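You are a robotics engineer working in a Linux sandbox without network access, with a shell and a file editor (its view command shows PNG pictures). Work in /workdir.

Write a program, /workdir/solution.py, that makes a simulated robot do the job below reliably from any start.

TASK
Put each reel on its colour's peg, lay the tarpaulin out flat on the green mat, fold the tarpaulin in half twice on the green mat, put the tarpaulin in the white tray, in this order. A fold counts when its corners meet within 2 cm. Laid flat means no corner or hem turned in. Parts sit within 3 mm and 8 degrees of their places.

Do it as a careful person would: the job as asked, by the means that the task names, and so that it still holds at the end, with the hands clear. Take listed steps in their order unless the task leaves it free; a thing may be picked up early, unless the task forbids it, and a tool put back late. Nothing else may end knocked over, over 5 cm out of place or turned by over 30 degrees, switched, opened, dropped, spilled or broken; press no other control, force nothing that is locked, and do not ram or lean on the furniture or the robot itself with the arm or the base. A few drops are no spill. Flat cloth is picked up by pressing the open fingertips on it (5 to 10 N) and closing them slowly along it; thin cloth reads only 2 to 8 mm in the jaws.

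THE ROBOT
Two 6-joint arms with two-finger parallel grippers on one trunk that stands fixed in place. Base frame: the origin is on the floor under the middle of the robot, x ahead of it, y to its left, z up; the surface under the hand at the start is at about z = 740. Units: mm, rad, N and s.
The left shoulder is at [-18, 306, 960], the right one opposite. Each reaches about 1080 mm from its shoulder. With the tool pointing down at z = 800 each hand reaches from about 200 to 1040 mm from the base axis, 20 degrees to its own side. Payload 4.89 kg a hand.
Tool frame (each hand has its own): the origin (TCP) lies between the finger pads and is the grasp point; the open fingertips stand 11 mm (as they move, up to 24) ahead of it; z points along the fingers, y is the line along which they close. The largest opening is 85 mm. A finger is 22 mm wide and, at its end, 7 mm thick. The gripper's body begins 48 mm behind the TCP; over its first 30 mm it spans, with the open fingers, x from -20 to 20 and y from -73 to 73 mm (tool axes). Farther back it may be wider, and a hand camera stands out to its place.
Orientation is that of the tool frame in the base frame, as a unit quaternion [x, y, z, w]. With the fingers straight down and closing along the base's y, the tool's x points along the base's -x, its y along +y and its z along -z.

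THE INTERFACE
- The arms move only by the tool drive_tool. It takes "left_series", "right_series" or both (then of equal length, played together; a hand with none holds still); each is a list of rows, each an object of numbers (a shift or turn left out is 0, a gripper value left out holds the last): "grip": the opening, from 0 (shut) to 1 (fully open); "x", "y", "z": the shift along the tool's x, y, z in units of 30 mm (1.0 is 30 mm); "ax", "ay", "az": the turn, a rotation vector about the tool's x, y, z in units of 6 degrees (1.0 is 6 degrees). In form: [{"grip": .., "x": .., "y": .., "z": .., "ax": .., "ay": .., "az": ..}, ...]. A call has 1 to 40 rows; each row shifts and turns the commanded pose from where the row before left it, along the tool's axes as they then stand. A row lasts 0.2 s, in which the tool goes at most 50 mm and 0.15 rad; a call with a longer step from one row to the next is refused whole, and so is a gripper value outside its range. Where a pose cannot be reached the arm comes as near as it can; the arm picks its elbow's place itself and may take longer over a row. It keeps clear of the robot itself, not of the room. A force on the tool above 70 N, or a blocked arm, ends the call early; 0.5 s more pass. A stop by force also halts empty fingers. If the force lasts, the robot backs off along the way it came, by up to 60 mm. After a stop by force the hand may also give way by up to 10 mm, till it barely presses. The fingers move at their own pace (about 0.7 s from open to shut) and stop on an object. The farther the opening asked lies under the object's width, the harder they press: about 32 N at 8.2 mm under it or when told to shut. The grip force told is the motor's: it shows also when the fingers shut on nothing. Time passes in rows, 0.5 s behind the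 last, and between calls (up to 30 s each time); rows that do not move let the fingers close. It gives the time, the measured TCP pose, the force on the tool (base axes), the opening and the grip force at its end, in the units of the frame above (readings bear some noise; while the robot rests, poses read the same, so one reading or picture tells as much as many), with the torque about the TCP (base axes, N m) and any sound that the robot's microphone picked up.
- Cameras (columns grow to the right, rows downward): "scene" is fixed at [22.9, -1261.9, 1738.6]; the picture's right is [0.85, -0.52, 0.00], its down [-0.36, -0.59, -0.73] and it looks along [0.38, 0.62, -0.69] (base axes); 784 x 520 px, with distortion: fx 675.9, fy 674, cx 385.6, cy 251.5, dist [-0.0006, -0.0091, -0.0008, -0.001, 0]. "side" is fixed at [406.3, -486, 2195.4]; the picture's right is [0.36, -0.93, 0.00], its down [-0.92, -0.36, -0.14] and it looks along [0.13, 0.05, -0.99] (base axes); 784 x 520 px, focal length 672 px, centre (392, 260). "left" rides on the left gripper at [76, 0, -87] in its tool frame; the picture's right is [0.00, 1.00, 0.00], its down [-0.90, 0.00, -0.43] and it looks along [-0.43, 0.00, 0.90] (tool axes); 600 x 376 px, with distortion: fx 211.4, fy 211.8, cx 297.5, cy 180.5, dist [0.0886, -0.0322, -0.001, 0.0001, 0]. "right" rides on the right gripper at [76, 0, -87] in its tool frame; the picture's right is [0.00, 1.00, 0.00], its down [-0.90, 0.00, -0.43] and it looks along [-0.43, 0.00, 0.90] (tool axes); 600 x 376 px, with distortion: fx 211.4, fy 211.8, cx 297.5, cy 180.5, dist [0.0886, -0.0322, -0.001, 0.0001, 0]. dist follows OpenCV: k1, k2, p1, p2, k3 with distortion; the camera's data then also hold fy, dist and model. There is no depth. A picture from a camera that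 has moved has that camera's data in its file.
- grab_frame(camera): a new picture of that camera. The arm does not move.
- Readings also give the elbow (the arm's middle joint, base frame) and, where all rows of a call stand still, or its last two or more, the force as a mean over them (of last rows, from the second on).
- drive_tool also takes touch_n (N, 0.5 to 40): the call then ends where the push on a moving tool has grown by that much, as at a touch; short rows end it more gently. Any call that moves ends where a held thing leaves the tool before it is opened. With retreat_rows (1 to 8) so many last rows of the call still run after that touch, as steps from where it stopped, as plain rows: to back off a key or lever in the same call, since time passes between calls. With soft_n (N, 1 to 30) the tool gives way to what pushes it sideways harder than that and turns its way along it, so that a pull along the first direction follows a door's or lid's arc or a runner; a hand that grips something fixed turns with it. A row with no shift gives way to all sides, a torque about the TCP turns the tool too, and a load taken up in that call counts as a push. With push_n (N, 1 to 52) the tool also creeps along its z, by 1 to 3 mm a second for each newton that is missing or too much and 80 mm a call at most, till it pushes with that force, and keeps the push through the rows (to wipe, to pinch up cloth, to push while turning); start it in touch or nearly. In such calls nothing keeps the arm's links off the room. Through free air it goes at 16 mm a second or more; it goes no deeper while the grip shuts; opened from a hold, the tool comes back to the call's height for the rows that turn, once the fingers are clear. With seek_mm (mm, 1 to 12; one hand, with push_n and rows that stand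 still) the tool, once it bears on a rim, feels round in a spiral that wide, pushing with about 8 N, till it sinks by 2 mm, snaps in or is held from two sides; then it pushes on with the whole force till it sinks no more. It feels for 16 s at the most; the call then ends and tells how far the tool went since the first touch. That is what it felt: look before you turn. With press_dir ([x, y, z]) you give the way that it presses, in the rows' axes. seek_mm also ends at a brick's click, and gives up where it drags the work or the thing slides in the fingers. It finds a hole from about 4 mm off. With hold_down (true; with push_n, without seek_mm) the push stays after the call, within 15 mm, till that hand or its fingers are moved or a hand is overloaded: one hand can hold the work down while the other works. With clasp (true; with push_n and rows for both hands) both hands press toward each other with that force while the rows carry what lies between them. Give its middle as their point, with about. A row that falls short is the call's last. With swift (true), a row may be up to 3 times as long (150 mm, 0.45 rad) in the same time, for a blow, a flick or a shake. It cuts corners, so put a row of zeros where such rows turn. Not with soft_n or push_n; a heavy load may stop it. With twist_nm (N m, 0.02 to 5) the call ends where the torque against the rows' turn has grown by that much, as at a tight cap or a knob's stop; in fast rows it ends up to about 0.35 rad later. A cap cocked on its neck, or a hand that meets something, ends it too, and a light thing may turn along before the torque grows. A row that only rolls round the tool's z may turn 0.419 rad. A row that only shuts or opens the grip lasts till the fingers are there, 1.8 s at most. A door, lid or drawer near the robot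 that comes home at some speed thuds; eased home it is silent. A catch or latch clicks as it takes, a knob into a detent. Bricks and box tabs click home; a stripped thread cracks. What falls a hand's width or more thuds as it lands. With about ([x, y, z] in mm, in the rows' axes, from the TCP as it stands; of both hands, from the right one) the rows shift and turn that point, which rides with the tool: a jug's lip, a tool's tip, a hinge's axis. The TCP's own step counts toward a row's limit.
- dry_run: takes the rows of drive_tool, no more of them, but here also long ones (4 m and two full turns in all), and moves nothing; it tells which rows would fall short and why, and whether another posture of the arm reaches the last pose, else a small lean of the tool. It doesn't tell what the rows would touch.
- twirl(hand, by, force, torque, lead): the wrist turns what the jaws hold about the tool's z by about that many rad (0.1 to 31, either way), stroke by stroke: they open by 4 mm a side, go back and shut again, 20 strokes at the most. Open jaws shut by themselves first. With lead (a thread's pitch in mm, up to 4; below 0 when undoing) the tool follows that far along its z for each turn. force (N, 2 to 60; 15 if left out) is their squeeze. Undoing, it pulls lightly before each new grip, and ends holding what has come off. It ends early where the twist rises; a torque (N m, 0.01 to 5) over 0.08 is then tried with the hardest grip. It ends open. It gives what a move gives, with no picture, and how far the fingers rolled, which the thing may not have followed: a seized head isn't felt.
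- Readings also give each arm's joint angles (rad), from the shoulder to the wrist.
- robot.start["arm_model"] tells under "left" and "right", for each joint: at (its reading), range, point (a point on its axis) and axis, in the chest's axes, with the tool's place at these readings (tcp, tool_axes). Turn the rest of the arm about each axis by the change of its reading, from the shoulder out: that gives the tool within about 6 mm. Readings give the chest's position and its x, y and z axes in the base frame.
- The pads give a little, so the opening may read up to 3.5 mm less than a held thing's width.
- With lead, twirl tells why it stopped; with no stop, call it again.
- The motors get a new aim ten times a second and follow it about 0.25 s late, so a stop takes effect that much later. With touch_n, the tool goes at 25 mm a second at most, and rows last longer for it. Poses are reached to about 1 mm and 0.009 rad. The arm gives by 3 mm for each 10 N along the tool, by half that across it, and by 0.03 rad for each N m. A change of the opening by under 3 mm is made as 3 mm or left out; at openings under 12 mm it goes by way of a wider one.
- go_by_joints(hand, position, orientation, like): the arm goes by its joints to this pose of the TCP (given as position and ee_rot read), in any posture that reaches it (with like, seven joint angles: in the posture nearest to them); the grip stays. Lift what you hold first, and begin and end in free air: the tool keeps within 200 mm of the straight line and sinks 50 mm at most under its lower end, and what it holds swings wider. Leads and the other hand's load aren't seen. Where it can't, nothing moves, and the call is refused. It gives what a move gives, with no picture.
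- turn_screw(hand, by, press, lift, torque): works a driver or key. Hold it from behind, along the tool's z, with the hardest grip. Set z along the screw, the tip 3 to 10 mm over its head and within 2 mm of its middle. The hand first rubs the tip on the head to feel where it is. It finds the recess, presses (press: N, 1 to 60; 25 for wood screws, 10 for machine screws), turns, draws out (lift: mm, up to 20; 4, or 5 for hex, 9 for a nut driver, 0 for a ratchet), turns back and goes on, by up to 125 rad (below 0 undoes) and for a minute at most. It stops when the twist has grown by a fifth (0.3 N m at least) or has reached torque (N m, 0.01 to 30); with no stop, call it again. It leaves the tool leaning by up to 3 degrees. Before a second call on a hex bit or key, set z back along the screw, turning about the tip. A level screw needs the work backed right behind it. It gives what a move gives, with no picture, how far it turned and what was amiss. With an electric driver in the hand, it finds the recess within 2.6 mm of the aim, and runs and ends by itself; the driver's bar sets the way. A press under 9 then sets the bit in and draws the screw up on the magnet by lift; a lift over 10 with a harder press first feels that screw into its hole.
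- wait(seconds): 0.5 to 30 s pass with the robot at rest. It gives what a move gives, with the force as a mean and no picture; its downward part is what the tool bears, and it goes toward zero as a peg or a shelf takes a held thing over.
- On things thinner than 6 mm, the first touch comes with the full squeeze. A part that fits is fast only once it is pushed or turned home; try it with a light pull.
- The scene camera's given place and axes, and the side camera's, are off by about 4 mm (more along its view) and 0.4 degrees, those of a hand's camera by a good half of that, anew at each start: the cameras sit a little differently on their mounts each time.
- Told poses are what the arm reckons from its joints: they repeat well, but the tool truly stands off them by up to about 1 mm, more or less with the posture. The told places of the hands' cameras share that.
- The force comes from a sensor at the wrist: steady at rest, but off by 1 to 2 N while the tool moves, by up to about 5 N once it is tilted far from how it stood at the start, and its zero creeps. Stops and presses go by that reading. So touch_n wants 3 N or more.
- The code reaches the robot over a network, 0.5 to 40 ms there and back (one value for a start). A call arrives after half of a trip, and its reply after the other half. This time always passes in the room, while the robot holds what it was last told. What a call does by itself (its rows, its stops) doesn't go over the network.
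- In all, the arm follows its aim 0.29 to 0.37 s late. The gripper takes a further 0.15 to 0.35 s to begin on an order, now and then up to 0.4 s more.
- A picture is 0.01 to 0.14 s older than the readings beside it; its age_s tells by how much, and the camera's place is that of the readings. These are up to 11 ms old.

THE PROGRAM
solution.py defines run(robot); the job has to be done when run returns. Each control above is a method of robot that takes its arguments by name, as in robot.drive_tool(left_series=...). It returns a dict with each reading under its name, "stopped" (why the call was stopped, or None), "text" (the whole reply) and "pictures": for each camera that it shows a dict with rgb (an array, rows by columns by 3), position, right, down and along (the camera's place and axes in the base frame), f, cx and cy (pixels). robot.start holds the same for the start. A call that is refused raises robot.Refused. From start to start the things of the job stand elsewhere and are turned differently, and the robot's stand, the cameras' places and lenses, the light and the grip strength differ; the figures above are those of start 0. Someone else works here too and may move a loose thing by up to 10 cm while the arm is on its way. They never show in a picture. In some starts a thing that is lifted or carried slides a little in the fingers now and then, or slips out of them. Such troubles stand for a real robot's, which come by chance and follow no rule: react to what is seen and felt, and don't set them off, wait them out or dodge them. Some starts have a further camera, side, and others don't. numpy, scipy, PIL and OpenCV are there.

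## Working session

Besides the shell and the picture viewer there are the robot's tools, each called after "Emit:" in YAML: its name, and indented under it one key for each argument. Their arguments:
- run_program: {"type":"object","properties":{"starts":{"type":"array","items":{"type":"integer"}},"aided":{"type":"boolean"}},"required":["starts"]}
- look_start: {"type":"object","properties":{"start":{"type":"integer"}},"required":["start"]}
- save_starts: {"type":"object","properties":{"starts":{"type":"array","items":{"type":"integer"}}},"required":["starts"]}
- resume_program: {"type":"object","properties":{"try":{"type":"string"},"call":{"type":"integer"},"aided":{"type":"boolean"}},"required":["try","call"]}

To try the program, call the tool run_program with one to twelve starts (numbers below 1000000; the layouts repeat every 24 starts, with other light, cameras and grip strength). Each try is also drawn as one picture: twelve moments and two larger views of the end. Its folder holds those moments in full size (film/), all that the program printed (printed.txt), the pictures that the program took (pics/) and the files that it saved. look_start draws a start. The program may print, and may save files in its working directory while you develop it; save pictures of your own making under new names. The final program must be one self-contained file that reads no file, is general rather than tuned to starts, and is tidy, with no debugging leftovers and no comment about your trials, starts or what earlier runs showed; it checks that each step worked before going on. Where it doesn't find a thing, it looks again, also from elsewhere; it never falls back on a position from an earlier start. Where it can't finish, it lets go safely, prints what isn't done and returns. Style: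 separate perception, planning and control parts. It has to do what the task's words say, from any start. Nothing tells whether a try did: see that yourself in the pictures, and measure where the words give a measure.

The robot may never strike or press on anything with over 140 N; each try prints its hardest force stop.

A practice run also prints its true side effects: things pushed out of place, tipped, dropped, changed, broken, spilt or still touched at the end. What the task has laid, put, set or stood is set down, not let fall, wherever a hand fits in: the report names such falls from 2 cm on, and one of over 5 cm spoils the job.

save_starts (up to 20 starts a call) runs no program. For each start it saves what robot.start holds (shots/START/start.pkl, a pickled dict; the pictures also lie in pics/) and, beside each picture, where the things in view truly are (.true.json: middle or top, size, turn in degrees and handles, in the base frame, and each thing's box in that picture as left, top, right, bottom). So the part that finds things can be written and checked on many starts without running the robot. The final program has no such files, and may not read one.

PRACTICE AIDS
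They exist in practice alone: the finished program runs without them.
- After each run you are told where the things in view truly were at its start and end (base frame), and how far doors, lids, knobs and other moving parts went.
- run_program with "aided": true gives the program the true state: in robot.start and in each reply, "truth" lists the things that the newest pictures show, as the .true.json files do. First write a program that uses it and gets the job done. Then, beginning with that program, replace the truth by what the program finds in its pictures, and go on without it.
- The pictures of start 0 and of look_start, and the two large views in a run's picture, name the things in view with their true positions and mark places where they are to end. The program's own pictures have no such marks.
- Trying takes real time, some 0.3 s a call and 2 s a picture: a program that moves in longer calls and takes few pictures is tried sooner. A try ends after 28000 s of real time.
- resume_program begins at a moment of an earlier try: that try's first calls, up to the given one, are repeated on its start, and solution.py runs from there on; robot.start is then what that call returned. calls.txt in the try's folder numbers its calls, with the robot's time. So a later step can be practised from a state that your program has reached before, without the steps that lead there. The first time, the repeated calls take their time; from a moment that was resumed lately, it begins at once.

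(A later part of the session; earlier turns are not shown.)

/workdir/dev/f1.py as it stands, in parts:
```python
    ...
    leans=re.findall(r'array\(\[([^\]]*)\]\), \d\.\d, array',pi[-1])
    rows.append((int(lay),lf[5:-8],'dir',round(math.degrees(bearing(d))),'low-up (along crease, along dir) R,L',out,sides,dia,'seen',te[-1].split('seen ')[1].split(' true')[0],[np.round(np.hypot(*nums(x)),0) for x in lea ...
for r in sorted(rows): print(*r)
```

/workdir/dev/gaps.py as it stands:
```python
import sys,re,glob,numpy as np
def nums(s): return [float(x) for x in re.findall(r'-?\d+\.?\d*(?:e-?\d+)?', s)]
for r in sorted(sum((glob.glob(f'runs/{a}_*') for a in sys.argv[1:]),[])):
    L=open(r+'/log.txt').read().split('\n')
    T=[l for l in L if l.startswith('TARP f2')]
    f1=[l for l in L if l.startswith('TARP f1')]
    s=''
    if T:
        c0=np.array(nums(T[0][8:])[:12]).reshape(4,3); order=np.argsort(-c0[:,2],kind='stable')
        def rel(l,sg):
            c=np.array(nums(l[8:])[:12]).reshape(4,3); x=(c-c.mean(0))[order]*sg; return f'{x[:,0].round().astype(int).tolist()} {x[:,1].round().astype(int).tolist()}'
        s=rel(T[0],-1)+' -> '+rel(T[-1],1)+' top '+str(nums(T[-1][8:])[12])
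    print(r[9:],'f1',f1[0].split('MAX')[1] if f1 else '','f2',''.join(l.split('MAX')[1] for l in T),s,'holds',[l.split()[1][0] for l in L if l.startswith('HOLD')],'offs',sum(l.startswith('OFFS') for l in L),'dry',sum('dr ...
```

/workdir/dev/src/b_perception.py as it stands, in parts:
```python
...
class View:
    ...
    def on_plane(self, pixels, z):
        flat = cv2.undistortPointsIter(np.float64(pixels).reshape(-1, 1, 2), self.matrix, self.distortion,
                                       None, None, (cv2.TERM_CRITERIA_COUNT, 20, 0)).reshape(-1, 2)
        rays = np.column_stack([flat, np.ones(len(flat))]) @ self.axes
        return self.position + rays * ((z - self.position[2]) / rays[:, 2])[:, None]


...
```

Emit:
run_program:
  starts: [960,984,2403,961,964,972,975,977,978,1019]
  aided: true

```text
start 960: the program ran to its end; ended at 294 s after 158 calls; force stops 0; side effects: none; picture: runs/062_start960/film.png
truly, at the start (base frame, mm): red strap reel middle [610.0, -623.0, 755.0], turned -151.0 degrees; yellow strap reel middle [541.0, -532.0, 755.0], turned -167.0 degrees; green strap reel middle [606.0, -323.0, 755.0], turned -153.0 degrees; black strap reel middle [485.0, -445.0, 755.0], turned 73.0 degrees; tarpaulin middle [882.0, -227.0, 741.0], its own corners [[1109.0, -261.0, 745.0], [856.0, -9.0, 743.0], [664.0, -189.0, 745.0], [917.0, -445.0, 741.0]], 100% lying open; green mat top [636.0, -438.0, 742.0], turned -135.0 degrees; white tray top [430.0, -706.0, 745.0], turned -135.0 degrees; white tray middle [403.0, -679.0, 758.0], turned -135.0 degrees; spare servo middle [232.0, -733.0, 750.0], turned -127.0 degrees; bearing packet middle [308.0, -810.0, 749.0], turned -141.0 degrees
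truly, at the end (base frame, mm): red strap reel middle [366.0, -539.0, 758.0], turned -151.0 degrees; yellow strap reel middle [332.0, -574.0, 758.0], turned -168.0 degrees; green strap reel middle [298.0, -608.0, 758.0], turned -153.0 degrees; black strap reel middle [263.0, -643.0, 758.0], turned 72.0 degrees; tarpaulin middle [429.0, -715.0, 749.0], its own corners [[531.0, -762.0, 746.0], [516.0, -759.0, 746.0], [523.0, -760.0, 754.0], [524.0, -760.0, 750.0]], 27% lying open; green mat top [636.0, -438.0, 742.0], turned -135.0 degrees; white tray top [430.0, -706.0, 745.0], turned -135.0 degrees; white tray middle [403.0, -679.0, 758.0], turned -135.0 degrees; bearing packet middle [308.0, -810.0, 749.0], turned -141.0 degrees; spare servo middle [232.0, -733.0, 750.0], turned -127.0 degrees; spares box left side middle [231.0, -849.0, 741.0], turned to -0.0 degrees (shut 90.0, open 0.0); spares box left front ear middle [168.0, -786.0, 741.0], turned to -0.0 degrees (shut 90.0, open 0.0); spares box left back ear middle [293.0, -912.0, 741.0], turned to 0.0 degrees (shut 90.0, open 0.0); spares box left lid wing middle [350.0, -982.0, 741.0], turned to 0.0 degrees (shut 90.0, open 0.0)
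truly, parts that move: spares box left front ear turns from 90 (shut) to 0 (open) degrees: -0 at the start, -0 to -0 on the way, -0 at the end; spares box left side turns from 90 (shut) to 0 (open) degrees: -0 at the start, -0 to -0 on the way, -0 at the end; spares box left back ear turns from 90 (shut) to 0 (open) degrees: 0 at the start, 0 to 0 on the way, 0 at the end; spares box inner wall turns from 90 (shut) to 0 (open) degrees: -0 at the start, -0 to -0 on the way, -0 at the end; spares box wall top turns from 90 (shut) to 0 (open) degrees: -0 at the start, -0 to -0 on the way, -0 at the end; spares box front wall turns from 90 (shut) to 0 (open) degrees: -0 at the start, -0 to -0 on the way, -0 at the end; spares box left lid wing turns from 90 (shut) to 0 (open) degrees: 0 at the start, 0 to 0 on the way, 0 at the end; spares box back wall turns from 90 (shut) to 0 (open) degrees: -0 at the start, -0 to -0 on the way, -0 at the end
Done.

start 984: the program ran to its end; ended at 305 s after 160 calls; force stops 0; side effects: none; picture: runs/062_start984/film.png
truly, at the start (base frame, mm): red strap reel middle [610.0, -623.0, 755.0], turned -151.0 degrees; yellow strap reel middle [541.0, -532.0, 755.0], turned -167.0 degrees; green strap reel middle [606.0, -323.0, 755.0], turned -153.0 degrees; black strap reel middle [485.0, -445.0, 755.0], turned 73.0 degrees; tarpaulin middle [882.0, -227.0, 741.0], its own corners [[1109.0, -261.0, 745.0], [856.0, -9.0, 743.0], [664.0, -189.0, 745.0], [917.0, -445.0, 741.0]], 100% lying open; green mat top [636.0, -438.0, 742.0], turned -135.0 degrees; white tray top [430.0, -706.0, 745.0], turned -135.0 degrees; white tray middle [403.0, -679.0, 758.0], turned -135.0 degrees; bearing packet middle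 [308.0, -810.0, 749.0], turned -141.0 degrees; spare servo middle [232.0, -733.0, 750.0], turned -127.0 degrees; spares box left side middle [231.0, -849.0, 741.0], turned to -0.0 degrees (shut 90.0, open 0.0); spares box left back ear middle [293.0, -912.0, 741.0], turned to 0.0 degrees (shut 90.0, open 0.0); spares box left front ear middle [168.0, -786.0, 741.0], turned to -0.0 degrees (shut 90.0, open 0.0)
truly, at the end (base frame, mm): red strap reel middle [366.0, -538.0, 758.0], turned -151.0 degrees; yellow strap reel middle [332.0, -573.0, 758.0], turned -167.0 degrees; green strap reel middle [297.0, -607.0, 758.0], turned -152.0 degrees; black strap reel middle [262.0, -643.0, 758.0], turned 73.0 degrees; tarpaulin middle [434.0, -717.0, 749.0], its own corners [[538.0, -769.0, 746.0], [525.0, -764.0, 747.0], [522.0, -769.0, 754.0], [522.0, -771.0, 751.0]], 27% lying open; green mat top [636.0, -438.0, 742.0], turned -135.0 degrees; white tray top [430.0, -706.0, 745.0], turned -135.0 degrees; white tray middle [403.0, -679.0, 758.0], turned -135.0 degrees; bearing packet middle [308.0, -810.0, 749.0], turned -141.0 degrees; spare servo middle [232.0, -733.0, 750.0], turned -127.0 degrees; spares box left side middle [231.0, -849.0, 741.0], turned to -0.0 degrees (shut 90.0, open 0.0); spares box left front ear middle [168.0, -786.0, 741.0], turned to -0.0 degrees (shut 90.0, open 0.0); spares box left back ear middle [293.0, -912.0, 741.0], turned to 0.0 degrees (shut 90.0, open 0.0); spares box left lid wing middle [350.0, -982.0, 741.0], turned to 0.0 degrees (shut 90.0, open 0.0)
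truly, parts that move: spares box left side turns from 90 (shut) to 0 (open) degrees: -0 at the start, -0 to -0 on the way, -0 at the end; spares box left back ear turns from 90 (shut) to 0 (open) degrees: 0 at the start, 0 to 0 on the way, 0 at the end; spares box left front ear turns from 90 (shut) to 0 (open) degrees: -0 at the start, -0 to -0 on the way, -0 at the end; spares box inner wall turns from 90 (shut) to 0 (open) degrees: -0 at the start, -0 to -0 on the way, -0 at the end; spares box wall top turns from 90 (shut) to 0 (open) degrees: -0 at the start, -0 to -0 on the way, -0 at the end; spares box front wall turns from 90 (shut) to 0 (open) degrees: -0 at the start, -0 to -0 on the way, -0 at the end; spares box left lid wing turns from 90 (shut) to 0 (open) degrees: 0 at the start, 0 to 0 on the way, 0 at the end; spares box back wall turns from 90 (shut) to 0 (open) degrees: -0 at the start, -0 to -0 on the way, -0 at the end
Done.

start 2403: the program ran to its end; ended at 327 s after 170 calls; force stops 0; side effects: none; picture: runs/062_start2403/film.png
truly, at the start (base frame, mm): red strap reel middle [677.0, 112.0, 755.0], turned 63.0 degrees; yellow strap reel middle [624.0, 169.0, 755.0], turned -133.0 degrees; green strap reel middle [589.0, 241.0, 755.0], turned 76.0 degrees; black strap reel middle [775.0, 117.0, 755.0], turned 178.0 degrees; tarpaulin middle [675.0, 570.0, 742.0], its own corners [[857.0, 699.0, 756.0], [510.0, 697.0, 743.0], [494.0, 439.0, 742.0], [854.0, 441.0, 744.0]], 100% lying open; green mat top [710.0, 240.0, 742.0], turned -90.0 degrees; white tray top [753.0, -95.0, 745.0], turned -90.0 degrees; white tray middle [715.0, -95.0, 758.0], turned -90.0 degrees; spare servo middle [632.0, -255.0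, 750.0], turned -82.0 degrees; bearing packet middle [740.0, -255.0, 749.0], turned -96.0 degrees; spares box left front ear middle [625.0, -337.0, 741.0], turned to -0.0 degrees (shut 90.0, open 0.0)
truly, at the end (base frame, mm): red strap reel middle [590.0, -22.0, 758.0], turned 63.0 degrees; yellow strap reel middle [590.0, -71.0, 758.0], turned -133.0 degrees; green strap reel middle [590.0, -120.0, 758.0], turned 76.0 degrees; black strap reel middle [590.0, -168.0, 758.0], turned 178.0 degrees; tarpaulin middle [750.0, -92.0, 753.0], its own corners [[692.0, -5.0, 749.0], [695.0, -11.0, 748.0], [688.0, -9.0, 746.0], [702.0, -13.0, 746.0]], 23% lying open; green mat top [710.0, 240.0, 742.0], turned -90.0 degrees; white tray top [753.0, -95.0, 745.0], turned -90.0 degrees; spare servo middle [632.0, -255.0, 750.0], turned -82.0 degrees; spares box left front ear middle [625.0, -337.0, 741.0], turned to -0.0 degrees (shut 90.0, open 0.0); spares box inner wall middle [566.0, -450.0, 741.0], turned to -0.0 degrees (shut 90.0, open 0.0); spares box wall top middle [595.0, -450.0, 741.0], turned to -0.0 degrees (shut 90.0, open 0.0); spares box front wall middle [625.0, -450.0, 741.0], turned to -0.0 degrees (shut 90.0, open 0.0); spares box left side middle [714.0, -337.0, 741.0], turned to -0.0 degrees (shut 90.0, open 0.0); bearing packet middle [740.0, -255.0, 749.0], turned -96.0 degrees; white tray middle [715.0, -95.0, 758.0], turned -90.0 degrees
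truly, parts that move: spares box left front ear turns from 90 (shut) to 0 (open) degrees: -0 at the start, -0 to -0 on the way, -0 at the end; spares box left side turns from 90 (shut) to 0 (open) degrees: -0 at the start, -0 to -0 on the way, -0 at the end; spares box inner wall turns from 90 (shut) to 0 (open) degrees: -0 at the start, -0 to -0 on the way, -0 at the end; spares box wall top turns from 90 (shut) to 0 (open) degrees: -0 at the start, -0 to -0 on the way, -0 at the end; spares box front wall turns from 90 (shut) to 0 (open) degrees: -0 at the start, -0 to -0 on the way, -0 at the end; spares box left back ear turns from 90 (shut) to 0 (open) degrees: 0 at the start, 0 to 0 on the way, 0 at the end; spares box left lid wing turns from 90 (shut) to 0 (open) degrees: 0 at the start, 0 to 0 on the way, 0 at the end; spares box back wall turns from 90 (shut) to 0 (open) degrees: -0 at the start, -0 to -0 on the way, -0 at the end
Done.

start 961: the program ran to its end; ended at 392 s after 208 calls; force stops 0; side effects: none; picture: runs/062_start961/film.png
truly, at the start (base frame, mm): red strap reel middle [747.0, 151.0, 755.0], turned 56.0 degrees; yellow strap reel middle [865.0, 43.0, 755.0], turned 118.0 degrees; green strap reel middle [790.0, 273.0, 755.0], turned -120.0 degrees; black strap reel middle [780.0, 67.0, 755.0], turned -90.0 degrees; tarpaulin middle [736.0, 522.0, 741.0], its own corners [[909.0, 647.0, 710.0], [563.0, 647.0, 757.0], [560.0, 387.0, 742.0], [919.0, 401.0, 743.0]], 98% lying open; green mat top [760.0, 190.0, 742.0], turned -90.0 degrees; white tray top [803.0, -145.0, 745.0], turned -90.0 degrees; white tray middle [765.0, -145.0, 758.0], turned -90.0 degrees; spare servo middle [682.0, -305.0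, 750.0], turned -82.0 degrees; bearing packet middle [790.0, -305.0, 749.0], turned -96.0 degrees; spares box left front ear middle [675.0, -387.0, 741.0], turned to -0.0 degrees (shut 90.0, open 0.0); spares box left side middle [764.0, -387.0, 741.0], turned to -0.0 degrees (shut 90.0, open 0.0)
truly, at the end (base frame, mm): red strap reel middle [641.0, -72.0, 758.0], turned -67.0 degrees; yellow strap reel middle [641.0, -120.0, 758.0], turned 118.0 degrees; green strap reel middle [640.0, -169.0, 758.0], turned -94.0 degrees; black strap reel middle [640.0, -219.0, 758.0], turned -90.0 degrees; tarpaulin middle [804.0, -142.0, 752.0], its own corners [[750.0, -54.0, 749.0], [750.0, -60.0, 748.0], [747.0, -54.0, 746.0], [761.0, -57.0, 746.0]], 25% lying open; green mat top [760.0, 190.0, 742.0], turned -90.0 degrees; white tray top [803.0, -145.0, 745.0], turned -90.0 degrees; spare servo middle [682.0, -305.0, 750.0], turned -82.0 degrees; spares box left front ear middle [675.0, -387.0, 741.0], turned to -0.0 degrees (shut 90.0, open 0.0); spares box inner wall middle [616.0, -500.0, 741.0], turned to -0.0 degrees (shut 90.0, open 0.0); spares box wall top middle [645.0, -500.0, 741.0], turned to -0.0 degrees (shut 90.0, open 0.0); spares box front wall middle [675.0, -500.0, 741.0], turned to -0.0 degrees (shut 90.0, open 0.0); spares box left side middle [764.0, -387.0, 741.0], turned to -0.0 degrees (shut 90.0, open 0.0); bearing packet middle [790.0, -305.0, 749.0], turned -96.0 degrees
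truly, parts that move: spares box left front ear turns from 90 (shut) to 0 (open) degrees: -0 at the start, -0 to -0 on the way, -0 at the end; spares box left side turns from 90 (shut) to 0 (open) degrees: -0 at the start, -0 to -0 on the way, -0 at the end; spares box inner wall turns from 90 (shut) to 0 (open) degrees: -0 at the start, -0 to -0 on the way, -0 at the end; spares box wall top turns from 90 (shut) to 0 (open) degrees: -0 at the start, -0 to -0 on the way, -0 at the end; spares box front wall turns from 90 (shut) to 0 (open) degrees: -0 at the start, -0 to -0 on the way, -0 at the end; spares box left back ear turns from 90 (shut) to 0 (open) degrees: 0 at the start, 0 to 0 on the way, 0 at the end; spares box left lid wing turns from 90 (shut) to 0 (open) degrees: 0 at the start, 0 to 0 on the way, 0 at the end; spares box right front ear turns from 90 (shut) to 0 (open) degrees: -0 at the start, -0 to -0 on the way, -0 at the end
The green reel: it slipped out of the fingers.
The red reel: it slipped out of the fingers.
Done.

start 964: the program ran to its end; ended at 364 s after 197 calls; force stops 0; side effects: none; picture: runs/062_start964/film.png
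truly, at the start (base frame, mm): red strap reel middle [800.0, 205.0, 755.0], turned 14.0 degrees; yellow strap reel middle [726.0, 212.0, 755.0], turned -153.0 degrees; green strap reel middle [841.0, 105.0, 755.0], turned 78.0 degrees; black strap reel middle [631.0, 281.0, 755.0], turned 128.0 degrees; tarpaulin middle [714.0, 602.0, 741.0], its own corners [[901.0, 741.0, 738.0], [541.0, 741.0, 739.0], [532.0, 471.0, 744.0], [893.0, 472.0, 743.0]], 100% lying open; green mat top [710.0, 290.0, 742.0], turned -90.0 degrees; white tray top [753.0, -45.0, 745.0], turned -90.0 degrees; white tray middle [715.0, -45.0, 758.0], turned -90.0 degrees; spare servo middle [632.0, -205.0, 750.0], turned -82.0 degrees; bearing packet middle [740.0, -205.0, 749.0], turned -96.0 degrees; spares box left front ear middle [625.0, -287.0, 741.0], turned to -0.0 degrees (shut 90.0, open 0.0); spares box left side middle [714.0, -287.0, 741.0], turned to -0.0 degrees (shut 90.0, open 0.0)
truly, at the end (base frame, mm): red strap reel middle [591.0, 28.0, 758.0], turned -32.0 degrees; yellow strap reel middle [590.0, -20.0, 758.0], turned 158.0 degrees; green strap reel middle [590.0, -70.0, 758.0], turned 78.0 degrees; black strap reel middle [591.0, -119.0, 758.0], turned 129.0 degrees; tarpaulin middle [754.0, -42.0, 752.0], its own corners [[692.0, 46.0, 748.0], [693.0, 39.0, 747.0], [698.0, 45.0, 747.0], [709.0, 40.0, 746.0]], 25% lying open; green mat top [710.0, 290.0, 742.0], turned -90.0 degrees; white tray top [753.0, -45.0, 745.0], turned -90.0 degrees; spare servo middle [632.0, -205.0, 750.0], turned -82.0 degrees; spares box left front ear middle [625.0, -287.0, 741.0], turned to -0.0 degrees (shut 90.0, open 0.0); spares box inner wall middle [566.0, -400.0, 741.0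], turned to -0.0 degrees (shut 90.0, open 0.0); spares box wall top middle [595.0, -400.0, 741.0], turned to -0.0 degrees (shut 90.0, open 0.0); spares box front wall middle [625.0, -400.0, 741.0], turned to -0.0 degrees (shut 90.0, open 0.0); spares box left side middle [714.0, -287.0, 741.0], turned to -0.0 degrees (shut 90.0, open 0.0); bearing packet middle [740.0, -205.0, 749.0], turned -96.0 degrees; spares box middle [714.0, -400.0, 741.0], turned -90.0 degrees
truly, parts that move: spares box left front ear turns from 90 (shut) to 0 (open) degrees: -0 at the start, -0 to -0 on the way, -0 at the end; spares box left side turns from 90 (shut) to 0 (open) degrees: -0 at the start, -0 to -0 on the way, -0 at the end; spares box inner wall turns from 90 (shut) to 0 (open) degrees: -0 at the start, -0 to -0 on the way, -0 at the end; spares box wall top turns from 90 (shut) to 0 (open) degrees: -0 at the start, -0 to -0 on the way, -0 at the end; spares box front wall turns from 90 (shut) to 0 (open) degrees: -0 at the start, -0 to -0 on the way, -0 at the end; spares box left back ear turns from 90 (shut) to 0 (open) degrees: 0 at the start, 0 to 0 on the way, 0 at the end; spares box left lid wing turns from 90 (shut) to 0 (open) degrees: 0 at the start, 0 to 0 on the way, 0 at the end; spares box right front ear turns from 90 (shut) to 0 (open) degrees: -0 at the start, -0 to -0 on the way, -0 at the end
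The red reel: stopped in row 5 (left hand): the held thing left the tool; the commanded pose is now the measured one.
Done.

start 972: the program ran to its end; ended at 314 s after 167 calls; force stops 0; side effects: none; picture: runs/062_start972/film.png
truly, at the start (base frame, mm): red strap reel middle [735.0, 169.0, 755.0], turned 51.0 degrees; yellow strap reel middle [609.0, 237.0, 755.0], turned 33.0 degrees; green strap reel middle [682.0, 66.0, 755.0], turned -76.0 degrees; black strap reel middle [787.0, 250.0, 755.0], turned -178.0 degrees; tarpaulin middle [662.0, 552.0, 741.0], its own corners [[811.0, 699.0, 718.0], [475.0, 661.0, 724.0], [504.0, 394.0, 742.0], [860.0, 456.0, 742.0]], 100% lying open; green mat top [710.0, 240.0, 742.0], turned -90.0 degrees; white tray top [753.0, -95.0, 745.0], turned -90.0 degrees; white tray middle [715.0, -95.0, 758.0], turned -90.0 degrees; spare servo middle [632.0, -255.0, 750.0], turned -82.0 degrees; bearing packet middle [740.0, -255.0, 749.0], turned -96.0 degrees; spares box left front ear middle [625.0, -337.0, 741.0], turned to -0.0 degrees (shut 90.0, open 0.0)
truly, at the end (base frame, mm): red strap reel middle [589.0, -23.0, 758.0], turned 50.0 degrees; yellow strap reel middle [590.0, -71.0, 758.0], turned 33.0 degrees; green strap reel middle [589.0, -120.0, 758.0], turned -76.0 degrees; black strap reel middle [590.0, -169.0, 758.0], turned -178.0 degrees; tarpaulin middle [755.0, -96.0, 749.0], its own corners [[687.0, -6.0, 749.0], [689.0, -11.0, 747.0], [695.0, -15.0, 758.0], [696.0, -14.0, 754.0]], 26% lying open; green mat top [710.0, 240.0, 742.0], turned -90.0 degrees; white tray top [753.0, -95.0, 745.0], turned -90.0 degrees; spares box left front ear middle [625.0, -337.0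, 741.0], turned to -0.0 degrees (shut 90.0, open 0.0); spare servo middle [632.0, -255.0, 750.0], turned -82.0 degrees; spares box inner wall middle [566.0, -450.0, 741.0], turned to -0.0 degrees (shut 90.0, open 0.0); spares box wall top middle [595.0, -450.0, 741.0], turned to -0.0 degrees (shut 90.0, open 0.0); spares box front wall middle [625.0, -450.0, 741.0], turned to -0.0 degrees (shut 90.0, open 0.0); spares box left side middle [714.0, -337.0, 741.0], turned to -0.0 degrees (shut 90.0, open 0.0); bearing packet middle [740.0, -255.0, 749.0], turned -96.0 degrees; spares box middle [714.0, -450.0, 741.0], turned -90.0 degrees; spares box right front ear middle [625.0, -563.0, 741.0], turned to -0.0 degrees (shut 90.0, open 0.0)
truly, parts that move: spares box left front ear turns from 90 (shut) to 0 (open) degrees: -0 at the start, -0 to -0 on the way, -0 at the end; spares box inner wall turns from 90 (shut) to 0 (open) degrees: -0 at the start, -0 to -0 on the way, -0 at the end; spares box left side turns from 90 (shut) to 0 (open) degrees: -0 at the start, -0 to -0 on the way, -0 at the end; spares box wall top turns from 90 (shut) to 0 (open) degrees: -0 at the start, -0 to -0 on the way, -0 at the end; spares box front wall turns from 90 (shut) to 0 (open) degrees: -0 at the start, -0 to -0 on the way, -0 at the end; spares box left back ear turns from 90 (shut) to 0 (open) degrees: 0 at the start, 0 to 0 on the way, 0 at the end; spares box left lid wing turns from 90 (shut) to 0 (open) degrees: 0 at the start, 0 to 0 on the way, 0 at the end; spares box back wall turns from 90 (shut) to 0 (open) degrees: -0 at the start, -0 to -0 on the way, -0 at the end
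Done.

start 975: the program ran to its end; ended at 331 s after 176 calls; force stops 0; side effects: none; picture: runs/062_start975/film.png
truly, at the start (base frame, mm): red strap reel middle [836.0, 151.0, 755.0], turned -28.0 degrees; yellow strap reel middle [623.0, 167.0, 755.0], turned -74.0 degrees; green strap reel middle [830.0, 97.0, 755.0], turned 173.0 degrees; black strap reel middle [626.0, 89.0, 755.0], turned 114.0 degrees; tarpaulin middle [727.0, 562.0, 741.0], its own corners [[910.0, 693.0, 727.0], [557.0, 699.0, 739.0], [545.0, 437.0, 745.0], [905.0, 431.0, 741.0]], 100% lying open; green mat top [710.0, 240.0, 742.0], turned -90.0 degrees; white tray top [753.0, -95.0, 745.0], turned -90.0 degrees; white tray middle [715.0, -95.0, 758.0], turned -90.0 degrees; spare servo middle [632.0, -255.0, 750.0], turned -82.0 degrees; bearing packet middle [740.0, -255.0, 749.0], turned -96.0 degrees; spares box left front ear middle [625.0, -337.0, 741.0], turned to -0.0 degrees (shut 90.0, open 0.0); spares box left side middle [714.0, -337.0, 741.0], turned to -0.0 degrees (shut 90.0, open 0.0); spares box left back ear middle [802.0, -337.0, 741.0], turned to 0.0 degrees (shut 90.0, open 0.0); spares box inner wall middle [566.0, -450.0, 741.0], turned to -0.0 degrees (shut 90.0, open 0.0); spares box wall top middle [595.0, -450.0, 741.0], turned to -0.0 degrees (shut 90.0, open 0.0); spares box front wall middle [625.0, -450.0, 741.0], turned to -0.0 degrees (shut 90.0, open 0.0)
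truly, at the end (base frame, mm): red strap reel middle [590.0, -21.0, 758.0], turned -28.0 degrees; yellow strap reel middle [590.0, -71.0, 758.0], turned -74.0 degrees; green strap reel middle [590.0, -119.0, 758.0], turned 172.0 degrees; black strap reel middle [590.0, -169.0, 758.0], turned 117.0 degrees; tarpaulin middle [748.0, -93.0, 753.0], its own corners [[696.0, -7.0, 747.0], [693.0, -14.0, 746.0], [697.0, -8.0, 746.0], [705.0, -10.0, 746.0]], 23% lying open; green mat top [710.0, 240.0, 742.0], turned -90.0 degrees; white tray top [753.0, -95.0, 745.0], turned -90.0 degrees; spare servo middle [632.0, -255.0, 750.0], turned -82.0 degrees; spares box left front ear middle [625.0, -337.0, 741.0], turned to -0.0 degrees (shut 90.0, open 0.0); spares box inner wall middle [566.0, -450.0, 741.0], turned to -0.0 degrees (shut 90.0, open 0.0); spares box wall top middle [595.0, -450.0, 741.0], turned to -0.0 degrees (shut 90.0, open 0.0); spares box front wall middle [625.0, -450.0, 741.0], turned to -0.0 degrees (shut 90.0, open 0.0); spares box left side middle [714.0, -337.0, 741.0], turned to -0.0 degrees (shut 90.0, open 0.0); bearing packet middle [740.0, -255.0, 749.0], turned -96.0 degrees; white tray middle [715.0, -95.0, 758.0], turned -90.0 degrees
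truly, parts that move: spares box left front ear turns from 90 (shut) to 0 (open) degrees: -0 at the start, -0 to -0 on the way, -0 at the end; spares box left side turns from 90 (shut) to 0 (open) degrees: -0 at the start, -0 to -0 on the way, -0 at the end; spares box left back ear turns from 90 (shut) to 0 (open) degrees: 0 at the start, 0 to 0 on the way, 0 at the end; spares box inner wall turns from 90 (shut) to 0 (open) degrees: -0 at the start, -0 to -0 on the way, -0 at the end; spares box wall top turns from 90 (shut) to 0 (open) degrees: -0 at the start, -0 to -0 on the way, -0 at the end; spares box front wall turns from 90 (shut) to 0 (open) degrees: -0 at the start, -0 to -0 on the way, -0 at the end; spares box left lid wing turns from 90 (shut) to 0 (open) degrees: 0 at the start, 0 to 0 on the way, 0 at the end; spares box right front ear turns from 90 (shut) to 0 (open) degrees: -0 at the start, -0 to -0 on the way, -0 at the end
Done.

start 977: the program ran to its end; ended at 317 s after 166 calls; force stops 0; side effects: none; picture: runs/062_start977/film.png
truly, at the start (base frame, mm): red strap reel middle [600.0, 162.0, 755.0], turned 170.0 degrees; yellow strap reel middle [698.0, 241.0, 755.0], turned 16.0 degrees; green strap reel middle [717.0, 327.0, 755.0], turned 137.0 degrees; black strap reel middle [621.0, 108.0, 755.0], turned 75.0 degrees; tarpaulin middle [681.0, 608.0, 741.0], its own corners [[861.0, 749.0, 755.0], [505.0, 743.0, 737.0], [503.0, 473.0, 744.0], [863.0, 484.0, 741.0]], 100% lying open; green mat top [660.0, 290.0, 742.0], turned -90.0 degrees; white tray top [703.0, -45.0, 745.0], turned -90.0 degrees; white tray middle [665.0, -45.0, 758.0], turned -90.0 degrees; spare servo middle [582.0, -205.0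, 750.0], turned -82.0 degrees; bearing packet middle [690.0, -205.0, 749.0], turned -96.0 degrees; spares box left front ear middle [575.0, -287.0, 741.0], turned to -0.0 degrees (shut 90.0, open 0.0); spares box left side middle [664.0, -287.0, 741.0], turned to -0.0 degrees (shut 90.0, open 0.0)
truly, at the end (base frame, mm): red strap reel middle [539.0, 28.0, 758.0], turned 169.0 degrees; yellow strap reel middle [539.0, -21.0, 758.0], turned 15.0 degrees; green strap reel middle [540.0, -70.0, 758.0], turned 136.0 degrees; black strap reel middle [539.0, -118.0, 758.0], turned 75.0 degrees; tarpaulin middle [703.0, -44.0, 752.0], its own corners [[640.0, 42.0, 748.0], [641.0, 37.0, 747.0], [643.0, 40.0, 746.0], [655.0, 36.0, 746.0]], 25% lying open; green mat top [660.0, 290.0, 742.0], turned -90.0 degrees; white tray top [703.0, -45.0, 745.0], turned -90.0 degrees; spares box left front ear middle [575.0, -287.0, 741.0], turned to -0.0 degrees (shut 90.0, open 0.0); spare servo middle [582.0, -205.0, 750.0], turned -82.0 degrees; spares box inner wall middle [516.0, -400.0, 741.0], turned to -0.0 degrees (shut 90.0, open 0.0); spares box wall top middle [545.0, -400.0, 741.0], turned to -0.0 degrees (shut 90.0, open 0.0); spares box front wall middle [575.0, -400.0, 741.0], turned to -0.0 degrees (shut 90.0, open 0.0); spares box left side middle [664.0, -287.0, 741.0], turned to -0.0 degrees (shut 90.0, open 0.0); bearing packet middle [690.0, -205.0, 749.0], turned -96.0 degrees; spares box middle [664.0, -400.0, 741.0], turned -90.0 degrees; spares box right front ear middle [575.0, -513.0, 741.0], turned to -0.0 degrees (shut 90.0, open 0.0)
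truly, parts that move: spares box left front ear turns from 90 (shut) to 0 (open) degrees: -0 at the start, -0 to -0 on the way, -0 at the end; spares box left side turns from 90 (shut) to 0 (open) degrees: -0 at the start, -0 to -0 on the way, -0 at the end; spares box inner wall turns from 90 (shut) to 0 (open) degrees: -0 at the start, -0 to -0 on the way, -0 at the end; spares box wall top turns from 90 (shut) to 0 (open) degrees: -0 at the start, -0 to -0 on the way, -0 at the end; spares box front wall turns from 90 (shut) to 0 (open) degrees: -0 at the start, -0 to -0 on the way, -0 at the end; spares box left back ear turns from 90 (shut) to 0 (open) degrees: 0 at the start, 0 to 0 on the way, 0 at the end; spares box left lid wing turns from 90 (shut) to 0 (open) degrees: 0 at the start, 0 to 0 on the way, 0 at the end; spares box right side turns from 90 (shut) to 0 (open) degrees: -0 at the start, -0 to -0 on the way, -0 at the end
Done.

start 978: the program ran to its end; ended at 326 s after 170 calls; force stops 0; side effects: none; picture: runs/062_start978/film.png
truly, at the start (base frame, mm): red strap reel middle [677.0, 11.0, 755.0], turned -164.0 degrees; yellow strap reel middle [828.0, 92.0, 755.0], turned -38.0 degrees; green strap reel middle [839.0, -38.0, 755.0], turned -46.0 degrees; black strap reel middle [705.0, 187.0, 755.0], turned -73.0 degrees; tarpaulin middle [768.0, 454.0, 741.0], its own corners [[971.0, 567.0, 741.0], [628.0, 599.0, 763.0], [570.0, 350.0, 744.0], [927.0, 301.0, 741.0]], 100% lying open; green mat top [710.0, 140.0, 742.0], turned -90.0 degrees; white tray top [753.0, -195.0, 745.0], turned -90.0 degrees; white tray middle [715.0, -195.0, 758.0], turned -90.0 degrees; spare servo middle [632.0, -355.0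, 750.0], turned -82.0 degrees
truly, at the end (base frame, mm): red strap reel middle [590.0, -121.0, 758.0], turned -164.0 degrees; yellow strap reel middle [590.0, -170.0, 758.0], turned -38.0 degrees; green strap reel middle [590.0, -220.0, 758.0], turned -61.0 degrees; black strap reel middle [590.0, -268.0, 758.0], turned -75.0 degrees; tarpaulin middle [755.0, -190.0, 752.0], its own corners [[696.0, -103.0, 749.0], [697.0, -113.0, 748.0], [696.0, -103.0, 747.0], [707.0, -107.0, 746.0]], 25% lying open; green mat top [710.0, 140.0, 742.0], turned -90.0 degrees; white tray top [753.0, -195.0, 745.0], turned -90.0 degrees; spare servo middle [632.0, -355.0, 750.0], turned -82.0 degrees; spares box left front ear middle [625.0, -437.0, 741.0], turned to -0.0 degrees (shut 90.0, open 0.0); spares box inner wall middle [566.0, -550.0, 741.0], turned to -0.0 degrees (shut 90.0, open 0.0); spares box wall top middle [595.0, -550.0, 741.0], turned to -0.0 degrees (shut 90.0, open 0.0); spares box front wall middle [625.0, -550.0, 741.0], turned to -0.0 degrees (shut 90.0, open 0.0); spares box left side middle [714.0, -437.0, 741.0], turned to -0.0 degrees (shut 90.0, open 0.0); bearing packet middle [740.0, -355.0, 749.0], turned -96.0 degrees; white tray middle [715.0, -195.0, 758.0], turned -90.0 degrees; spares box middle [714.0, -550.0, 741.0], turned -90.0 degrees
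truly, parts that move: spares box left front ear turns from 90 (shut) to 0 (open) degrees: -0 at the start, -0 to -0 on the way, -0 at the end; spares box left side turns from 90 (shut) to 0 (open) degrees: -0 at the start, -0 to -0 on the way, -0 at the end; spares box inner wall turns from 90 (shut) to 0 (open) degrees: -0 at the start, -0 to -0 on the way, -0 at the end; spares box wall top turns from 90 (shut) to 0 (open) degrees: -0 at the start, -0 to -0 on the way, -0 at the end; spares box front wall turns from 90 (shut) to 0 (open) degrees: -0 at the start, -0 to -0 on the way, -0 at the end; spares box left back ear turns from 90 (shut) to 0 (open) degrees: 0 at the start, 0 to 0 on the way, 0 at the end; spares box left lid wing turns from 90 (shut) to 0 (open) degrees: 0 at the start, 0 to 0 on the way, 0 at the end; spares box right front ear turns from 90 (shut) to 0 (open) degrees: -0 at the start, -0 to -0 on the way, -0 at the end
Done.

start 1019: the program ran to its end; ended at 319 s after 161 calls; force stops 0; side effects: none; picture: runs/062_start1019/film.png
truly, at the start (base frame, mm): red strap reel middle [861.0, 227.0, 755.0], turned 114.0 degrees; yellow strap reel middle [831.0, 55.0, 755.0], turned -160.0 degrees; green strap reel middle [770.0, 235.0, 755.0], turned -39.0 degrees; black strap reel middle [821.0, 147.0, 755.0], turned 113.0 degrees; tarpaulin middle [860.0, 553.0, 741.0], its own corners [[1050.0, 689.0, 740.0], [690.0, 696.0, 736.0], [675.0, 426.0, 744.0], [1036.0, 419.0, 741.0]], 100% lying open; green mat top [810.0, 240.0, 742.0], turned -90.0 degrees; white tray top [853.0, -95.0, 745.0], turned -90.0 degrees; white tray middle [815.0, -95.0, 758.0], turned -90.0 degrees; spare servo middle [732.0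, -255.0, 750.0], turned -82.0 degrees
truly, at the end (base frame, mm): red strap reel middle [690.0, -22.0, 758.0], turned 114.0 degrees; yellow strap reel middle [690.0, -71.0, 758.0], turned -160.0 degrees; green strap reel middle [690.0, -119.0, 758.0], turned -39.0 degrees; black strap reel middle [690.0, -169.0, 758.0], turned 112.0 degrees; tarpaulin middle [854.0, -94.0, 753.0], its own corners [[794.0, -7.0, 748.0], [796.0, -16.0, 748.0], [797.0, -8.0, 746.0], [809.0, -10.0, 746.0]], 24% lying open; green mat top [810.0, 240.0, 742.0], turned -90.0 degrees; white tray top [853.0, -95.0, 745.0], turned -90.0 degrees; spare servo middle [732.0, -255.0, 750.0], turned -82.0 degrees; spares box inner wall middle [666.0, -450.0, 741.0], turned to -0.0 degrees (shut 90.0, open 0.0); spares box left front ear middle [725.0, -337.0, 741.0], turned to -0.0 degrees (shut 90.0, open 0.0); spares box wall top middle [695.0, -450.0, 741.0], turned to -0.0 degrees (shut 90.0, open 0.0); spares box front wall middle [725.0, -450.0, 741.0], turned to -0.0 degrees (shut 90.0, open 0.0)
truly, parts that move: spares box left front ear turns from 90 (shut) to 0 (open) degrees: -0 at the start, -0 to -0 on the way, -0 at the end; spares box left side turns from 90 (shut) to 0 (open) degrees: -0 at the start, -0 to -0 on the way, -0 at the end; spares box inner wall turns from 90 (shut) to 0 (open) degrees: -0 at the start, -0 to -0 on the way, -0 at the end; spares box wall top turns from 90 (shut) to 0 (open) degrees: -0 at the start, -0 to -0 on the way, -0 at the end; spares box front wall turns from 90 (shut) to 0 (open) degrees: -0 at the start, -0 to -0 on the way, -0 at the end; spares box left back ear turns from 90 (shut) to 0 (open) degrees: 0 at the start, 0 to 0 on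 the way, 0 at the end; spares box left lid wing turns from 90 (shut) to 0 (open) degrees: 0 at the start, 0 to 0 on the way, 0 at the end; spares box back wall turns from 90 (shut) to 0 (open) degrees: -0 at the start, -0 to -0 on the way, -0 at the end
Done.
```

```bash
cd /workdir; python3 dev/gaps.py 062 | cut -c1-170; python3 dev/stag.py | awk '$2=="062"'; python3 dev/f1.py 062 | sed 's/np.float64//g; s/low-up (along crease, along dir) R,L//' | cut -c1-150; for d in runs/062_*; do echo -n "$d "; grep -E "^(CREASE)" $d/log.txt | cut -c21-60 | tr '\n' ';'; echo; done
```

```text
start1019 f1  12.3 f2  17.7 19.7 19.3 15.4 [-6, -4, 0, 10] [2, -6, 4, 2] -> [-5, -3, -2, 10] [3, -6, 2, 0] top 767.0 holds ['T', 'T'] offs 1 dry 4 ['Done.']
start2403 f1  12.5 f2  8.8 9.6 9.9 14.6 [-1, 3, -4, 3] [3, -2, 1, -3] -> [-2, 1, -6, 8] [4, -2, 0, -4] top 769.0 holds ['T', 'T'] offs 2 dry 4 ['Done.']
start960 f1  13.0 f2  13.3 13.0 15.3 [-4, -2, 3, 2] [-2, 2, 6, -6] -> [0, 0, 8, -8] [0, 0, -2, 1] top 764.0 holds ['T', 'T'] offs 3 dry 4 ['Done.']
start961 f1  10.2 f2  9.3 8.7 9.4 14.3 [1, 1, -5, 2] [2, -4, 3, 0] -> [-2, -2, -5, 9] [2, -4, 2, -1] top 765.0 holds ['T', 'T'] offs 2 dry 4 ['Done.']
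start964 f1  10.5 f2  14.9 15.5 14.6 18.1 [-5, -3, 0, 8] [3, -4, 3, -1] -> [-6, -5, 0, 11] [4, -4, 2, -2] top 766.0 holds ['T', 'T'] offs 2 dry 4 ['Done.']
start972 f1  10.0 f2  11.0 11.6 12.1 15.0 [0, 2, -4, 4] [-4, -2, 5, 2] -> [3, 4, -5, -3] [-4, -2, 6, 0] top 761.0 holds ['T', 'T'] offs 2 dry 4 ['Done.']
start975 f1  9.5 f2  12.2 13.2 12.4 11.9 12.6 [-4, -4, 1, 7] [2, -3, 2, 0] -> [-2, -5, -1, 7] [3, -4, 2, 0] top 773.0 holds ['T', 'T'] offs 2 dry 4 ['Done.']
start977 f1  9.9 f2  13.5 14.7 13.4 16.3 [-4, -3, -1, 7] [3, -2, 1, -3] -> [-5, -4, -2, 10] [3, -2, 1, -3] top 765.0 holds ['T', 'T'] offs 2 dry 4 ['Done.']
start978 f1  13.2 f2  11.9 10.7 10.6 12.1 [-4, -1, -2, 6] [3, -6, 4, -1] -> [-3, -2, -3, 8] [4, -6, 4, 0] top 771.0 holds ['T', 'T'] offs 2 dry 4 ['Done.']
start984 f1  13.2 f2  16.6 15.8 17.9 [0, 2, 0, -1] [-4, -2, 10, -4] -> [-5, -5, 11, -2] [-1, -3, -1, 4] top 763.0 holds ['T', 'T'] offs 3 dry 4 ['Done.']
0 062 shift -10.3 near -4 far -8 u [-1, 0, 0, -8] v [11, 7, 0, 10] z [9, 4, 1, 1] gap  13.3  15.3 3
0 062 shift -10.7 near -4 far -8 u [-10, -9, 0, -8] v [10, 6, 0, 10] z [10, 5, 1, 1] gap  16.6  17.9 3
2 062 shift 7.5 near -8 far -4 u [5, 5, 0, -6] v [0, 5, 0, 2] z [6, 4, 4, 1] gap  12.2  12.6 2
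5 062 shift 9.1 near -10 far -7 u [-3, -7, 0, -7] v [-2, 3, 0, 4] z [6, 4, 3, 1] gap  8.8  14.6 2
9 062 shift 13.6 near -9 far -7 u [2, -1, 0, -8] v [1, 10, 0, 5] z [6, 5, 3, 1] gap  11.9  12.1 2
10 062 shift 11.9 near -10 far -12 u [6, 3, 0, -11] v [2, 10, 0, 2] z [6, 4, 3, 1] gap  17.7  15.4 noff
11 062 shift 13.1 near -7 far -8 u [5, 3, 0, -8] v [0, 7, 0, 4] z [7, 5, 3, 1] gap  14.9  18.1 2
13 062 shift 11.1 near -9 far -8 u [3, 2, 0, -8] v [-2, 3, 0, 4] z [6, 4, 4, 1] gap  13.5  16.3 2
15 062 shift 8.7 near -6 far -7 u [-6, -6, 0, -7] v [1, 7, 0, 3] z [7, 5, 4, 1] gap  9.3  14.3 2
20 062 shift 9.1 near -7 far -8 u [-4, -6, 0, -8] v [9, 7, 0, 3] z [8, 5, 3, 1] gap  11.0  15.0 2
0 062_start960 dir 44  [(-9, -9), (9, 4)] [357, 267, 361, 268] [454, 442] seen [[-6.2, -1.9], [-5.4, 13.9]] [(1.0), (0.0)]
0 062_start984 dir 44  [(-8, -11), (9, 4)] [357, 267, 361, 269] [454, 442] seen [[-6.4, -1.3], [-6.7, 11.1]] [(1.0), (0.0)]
2 062_start975 dir -89  [(5, 3), (9, -3)] [355, 267, 359, 270] [452, 442] seen [[-3.8, -6.1], [-5.2, 0.3]] [(0.0), (0.0)]
5 062_start2403 dir -89  [(7, 4), (12, -3)] [355, 266, 359, 269] [453, 439] seen [[-9.1, -0.3], [-9.7, 4.9]] [(0.0), (0.0)]
9 062_start978 dir -92  [(7, 5), (11, -7)] [358, 267, 359, 268] [457, 438] seen [[-8.8, -3.5], [-8.0, 3.3]] [(0.0), (0.0)]
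10 062_start1019 dir -89  [(12, 2), (11, -5)] [360, 270, 360, 270] [457, 443] seen [[-5.5, -8.5], [-7.8, 2.0]] [(3.0), (2.0)]
11 062_start964 dir -91  [(7, 5), (9, -5)] [361, 270, 361, 270] [458, 444] seen [[-7.6, -5.7], [-8.9, 0.4]] [(0.0), (1.0)]
13 062_start977 dir -91  [(8, 5), (9, -4)] [360, 270, 361, 270] [457, 443] seen [[-5.3, -7.4], [-7.5, 1.5]] [(0.0), (0.0)]
15 062_start961 dir -90  [(8, 2), (10, -1)] [354, 267, 359, 268] [450, 441] seen [[-7.0, -1.6], [-7.4, 3.7]] [(1.0), (1.0)]
20 062_start972 dir -91  [(8, 4), (9, 4)] [356, 269, 357, 265] [450, 441] seen [[-10.8, -5.6], [-4.0, 1.1]] [(0.0), (0.0)]
runs/062_start1019 
runs/062_start2403  -3.2 by_crease -5.9; 1.7 by_crease -1.7;
runs/062_start960  4.4 by_crease 4.7; 9.2 by_crease 8.7; -3.2 by_crease -2.2;
runs/062_start961  -7.5 by_crease -5.3; 0.3 by_crease 0.5;
runs/062_start964  -14.1 by_crease -4.4; -10.0 by_crease -0.5;
runs/062_start972  7.1 by_crease 6.7; 2.4 by_crease 0.1;
runs/062_start975  -10.4 by_crease 2.5; -10.9 by_crease -1.3;
runs/062_start977  -7.5 by_crease 5.7; -9.0 by_crease 1.3;
runs/062_start978  -14.1 by_crease -9.1; -5.0 by_crease -2.1;
runs/062_start984  7.0 by_crease 1.4; 10.4 by_crease 2.6; -3.9 by_crease -6.3;
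```

```bash
cd /workdir; for d in runs/05[345]_* runs/060_*; do [ -f $d/log.txt ] || continue; echo -n "${d:5} "; grep -E "^OFFS" $d/log.txt | sed 's/other.*//; s/OFFS//' | tr '\n' ';'; echo; done | grep '\['; grep -E "^(OFFS|SHEET 1|TARP f1|HOLD)|rows" runs/062_start964/log.txt | tail -62 | head -34 | cut -c1-210
```

```text
053_start254  -1 [-5.5 -1.9] ; -1 [2.6 3.8] ; -1 [-0.3  1.7] ;
053_start961  -1 [-2.5  2.2] ;
053_start964  -1 [-4.5 -4.7] ; -1 [0.5 1. ] ;
053_start966  -1 [-0.  -0.7] ;
053_start967  -1 [-2.9 -3.6] ; -1 [3.1 0.6] ;
053_start970  -1 [-0.8  1.8] ;
053_start972  -1 [4.1 3.4] ; -1 [1.  2.2] ;
053_start973  -1 [1.2 0.9] ;
053_start975  -1 [-0.4  2.1] ;
053_start976  -1 [-3.7 -2.6] ;
053_start978  -1 [-4.5  0.1] ; -1 [0.3 1.4] ;
053_start979  -1 [-1.8 -0.8] ;
054_start254  -1 [-2.8  8.5] ; -1 [-0.5  4.7] ; -1 [-3.   1.3] ;
054_start960  -1 [15.5 13.1] ; -1 [-0.6  2.1] ;
054_start961  -1 [-4.6  1.9] ; -1 [-1.7  2.3] ;
054_start964  -1 [-5.5 -1.8] ; -1 [-0.2  1. ] ;
054_start970  -1 [-3.7  1.4] ;
054_start972  -1 [-2.1 -1.6] ;
054_start975  -1 [-0.6  5. ] ; -1 [0.5 2.6] ;
054_start976  -1 [-7.6 -2.6] ; -1 [-0.7 -0.7] ;
054_start977  -1 [-2.4 -1.8] ;
054_start979  -1 [-6.4 -1.4] ; -1 [-1.8  0.5] ;
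054_start984  -1 [ 5.  -4.4] ; -1 [10.1 -7.1] ; -1 [-0.5 -7. ] ;
055_start1008  -1 [ 1.6 -0.9] ;
055_start1010  -1 [-6.1 -1.1] ; -1 [1.3 1.5] ;
055_start1013  -1 [-7.  -0.7] ; -1 [-1.4  0.1] ;
055_start1022  -1 [-7.3  3. ] ; -1 [0.2 2.1] ;
055_start1032  -1 [5.5 2.7] ; -1 [4.7 0.7] ; -1 [-1.4 -0. ] ;
055_start960  -1 [-2.2 -0.7] ;
055_start972  -1 [-0.4  0.8] ;
055_start978  -1 [-10.3  -1.1] ; -1 [-2.1  0.8] ;
055_start984  -1 [ 1.4 -2. ] ;
055_start996  -1 [-7.9 -0.5] ; -1 [-2.2 -2.4] ;
060_start2403  -1 [3.6 3.5] ; -1 [0.8 3.7] ;
  #131 t230.9 r576 9 rows {} ('r', [348.5, -127.6, 1040.9], [0.0, 0.8, -0.4], 85.3) 
  #132 t233.3 r579 9 rows {} ('l', [688.1, 180.3, 1055.7], [0.1, -0.1, -0.6], 84.8) 
SHEET 1 [[690.1 185.6] -91.8 [182.4 275.8]] exp [[687.6 180.6] -90.7 [179.7 273. ]] [[557, 279], [547, 96], [822, 93], [834, 274]]
TARP f1 [[835, 275, 743], [826, 270, 745], [557, 279, 745], [564, 274, 743]] top 758.0 open 0.52 {'01': [9, 5, -2], '23': [-7, 5, 2]} MAX 10.5
  #134 t236.5 r585 12 rows {} ('l', [689.7, 186.4, 828.3], [0.2, -0.4, 0.5], 41.6) 
  #135 t237.7 r588 3 rows {} ('l', [690.3, 185.8, 771.4], [-0.2, -0.2, 0.6], 41.6) 
  #136 t239.1 r598 4 rows {'push_n': 5.0} ('l', [691.1, 185.8, 766.0], [-0.2, 0.2, 3.2], 41.6) 
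  #137 t247.5 r665 39 rows {'push_n': 5.0} ('l', [708.0, 249.2, 765.8], [0.7, 0.6, 4.5], 41.6) 
  #138 t248.8 r671 3 rows {} ('l', [707.9, 249.3, 824.2], [0.2, -0.3, 0.1], 41.6) 
  #139 t251.8 r674 12 rows {} ('l', [708.4, 248.6, 1061.8], [0.2, -0.1, 0.1], 84.8) 
SHEET 1 [[711.  249.4] 83.3 [181.9 274.4]] exp [[708.2 249.5] 88.2 [182.4 275.8]] [[835, 146], [860, 327], [590, 351], [559, 173]]
TARP f1 [[558, 172, 743], [567, 176, 745], [834, 146, 746], [827, 151, 743]] top 758.0 open 0.52 {'01': [-9, -4, -2], '23': [7, -5, 3]} MAX 10.0
  #141 t253.7 r678 6 rows {} ('l', [561.5, 194.8, 954.9], [0.4, -0.3, 0.2], 84.8) 
  #143 t255.6 r681 6 rows {} ('l', [644.3, 257.3, 828.2], [-0.4, -0.3, 0.4], 42.0) 
  #144 t256.9 r683 3 rows {} ('l', [644.6, 256.3, 772.1], [0.0, -0.4, 0.3], 42.0) 
  #145 t258.3 r688 4 rows {'push_n': 5.0} ('l', [644.8, 256.8, 766.0], [-0.4, -0.6, 3.5], 42.0) 
  #146 t260.5 r702 8 rows {'push_n': 5.0} ('l', [546.1, 202.6, 766.1], [0.9, 0.6, 4.2], 42.0) 
  #147 t261.7 r706 3 rows {} ('l', [545.1, 202.6, 824.0], [0.1, 0.3, 0.0], 42.0) 
  #148 t264.2 r710 9 rows {} ('l', [610.0, 207.7, 1069.6], [0.3, 0.1, -0.3], 85.3) 
SHEET 1 [[615.8 207.1] 4.0 [270.2 176.9]] exp [[612.5 206.9] 3.6 [274.4 181.9]] [[482, 109], [754, 129], [746, 312], [481, 279]]
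TARP f1 [[479, 103, 731], [486, 109, 736], [753, 128, 746], [745, 132, 743]] top 757.0 open 0.52 {'01': [-7, -6, -5], '23': [8, -4, 3]} MAX 10.5
  #150 t268.0 r716 15 rows {} ('l', [475.4, 258.6, 841.5], [-1.6, 0.2, 1.2], 85.3) ('r', [475.0, 127.2, 840.6], [-0.7, -0.2, -1.2], 85.3) 
  #151 t270.6 r721 10 rows {} ('l', [518.5, 258.6, 740.7], [-1.4, -0.4, 1.6], 85.3) ('r', [520.4, 127.4, 740.3], [-0.7, -0.1, -1.3], 85.3) 
  #152 t272.4 r729 6 rows {} ('l', [521.0, 258.8, 776.5], [-1.3, -0.2, 1.1], 85.3) ('r', [521.6, 127.2, 777.3], [-0.3, 0.3, -1.6], 85.3) 
  #153 t275.5 r745 12 rows {} ('l', [480.2, 259.1, 765.0], [-0.5, -0.2, 5.3], 2.4) ('r', [481.5, 125.8, 765.8], [0.9, -0.1, 4.0], 2.8) 
HOLD True {'left': array([65.3, -0. ,  1. ]), 'right': array([-65.3,   0.1,  -1. ])} open [2.4, 2.8]
  #154 t278.1 r772 10 rows {} ('l', [558.1, 264.9, 875.3], [0.1, -0.4, -0.2], 2.4) ('r', [562.8, 132.0, 873.5], [-0.4, 0.2, 0.2], 2.4) 
  #155 t281.3 r807 13 rows {} ('l', [717.1, 278.4, 777.5], [0.1, 0.1, -0.2], 2.4) ('r', [728.2, 145.7, 778.1], [-0.8, -0.6, 0.8], 2.4) 
OFFS -1 [-4.4 -3.4] other x flap 23.6 lean -0.2
  #157 t284.6 r837 13 rows {} ('l', [557.0, 264.2, 875.1], [0.5, -0.2, -0.2], 2.4) ('r', [560.8, 130.5, 874.8], [0.5, 0.2, -0.1], 2.4) 
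  #158 t287.8 r857 13 rows {} ('l', [714.9, 275.2, 779.1], [0.3, 0.3, -0.1], 2.4) ('r', [726.5, 144.4, 777.4], [-1.1, -0.2, 1.9], 2.4) 
OFFS -1 [-0.5 -1.9] other x flap 23.6 lean -0.2
  #160 t289.1 r866 1 rows {} ('l', [715.0, 275.3, 778.8], [0.5, 0.4, -0.5], 20.4) ('r', [726.3, 144.4, 777.1], [-0.9, -0.2, 1.1], 19.6) 
  #161 t290.9 r873 6 rows {} ('l', [729.2, 277.0, 847.4], [0.0, 0.0, -0.6], 20.4) ('r', [741.1, 138.5, 845.1], [-0.7, 0.7, 0.9], 19.6) 
```

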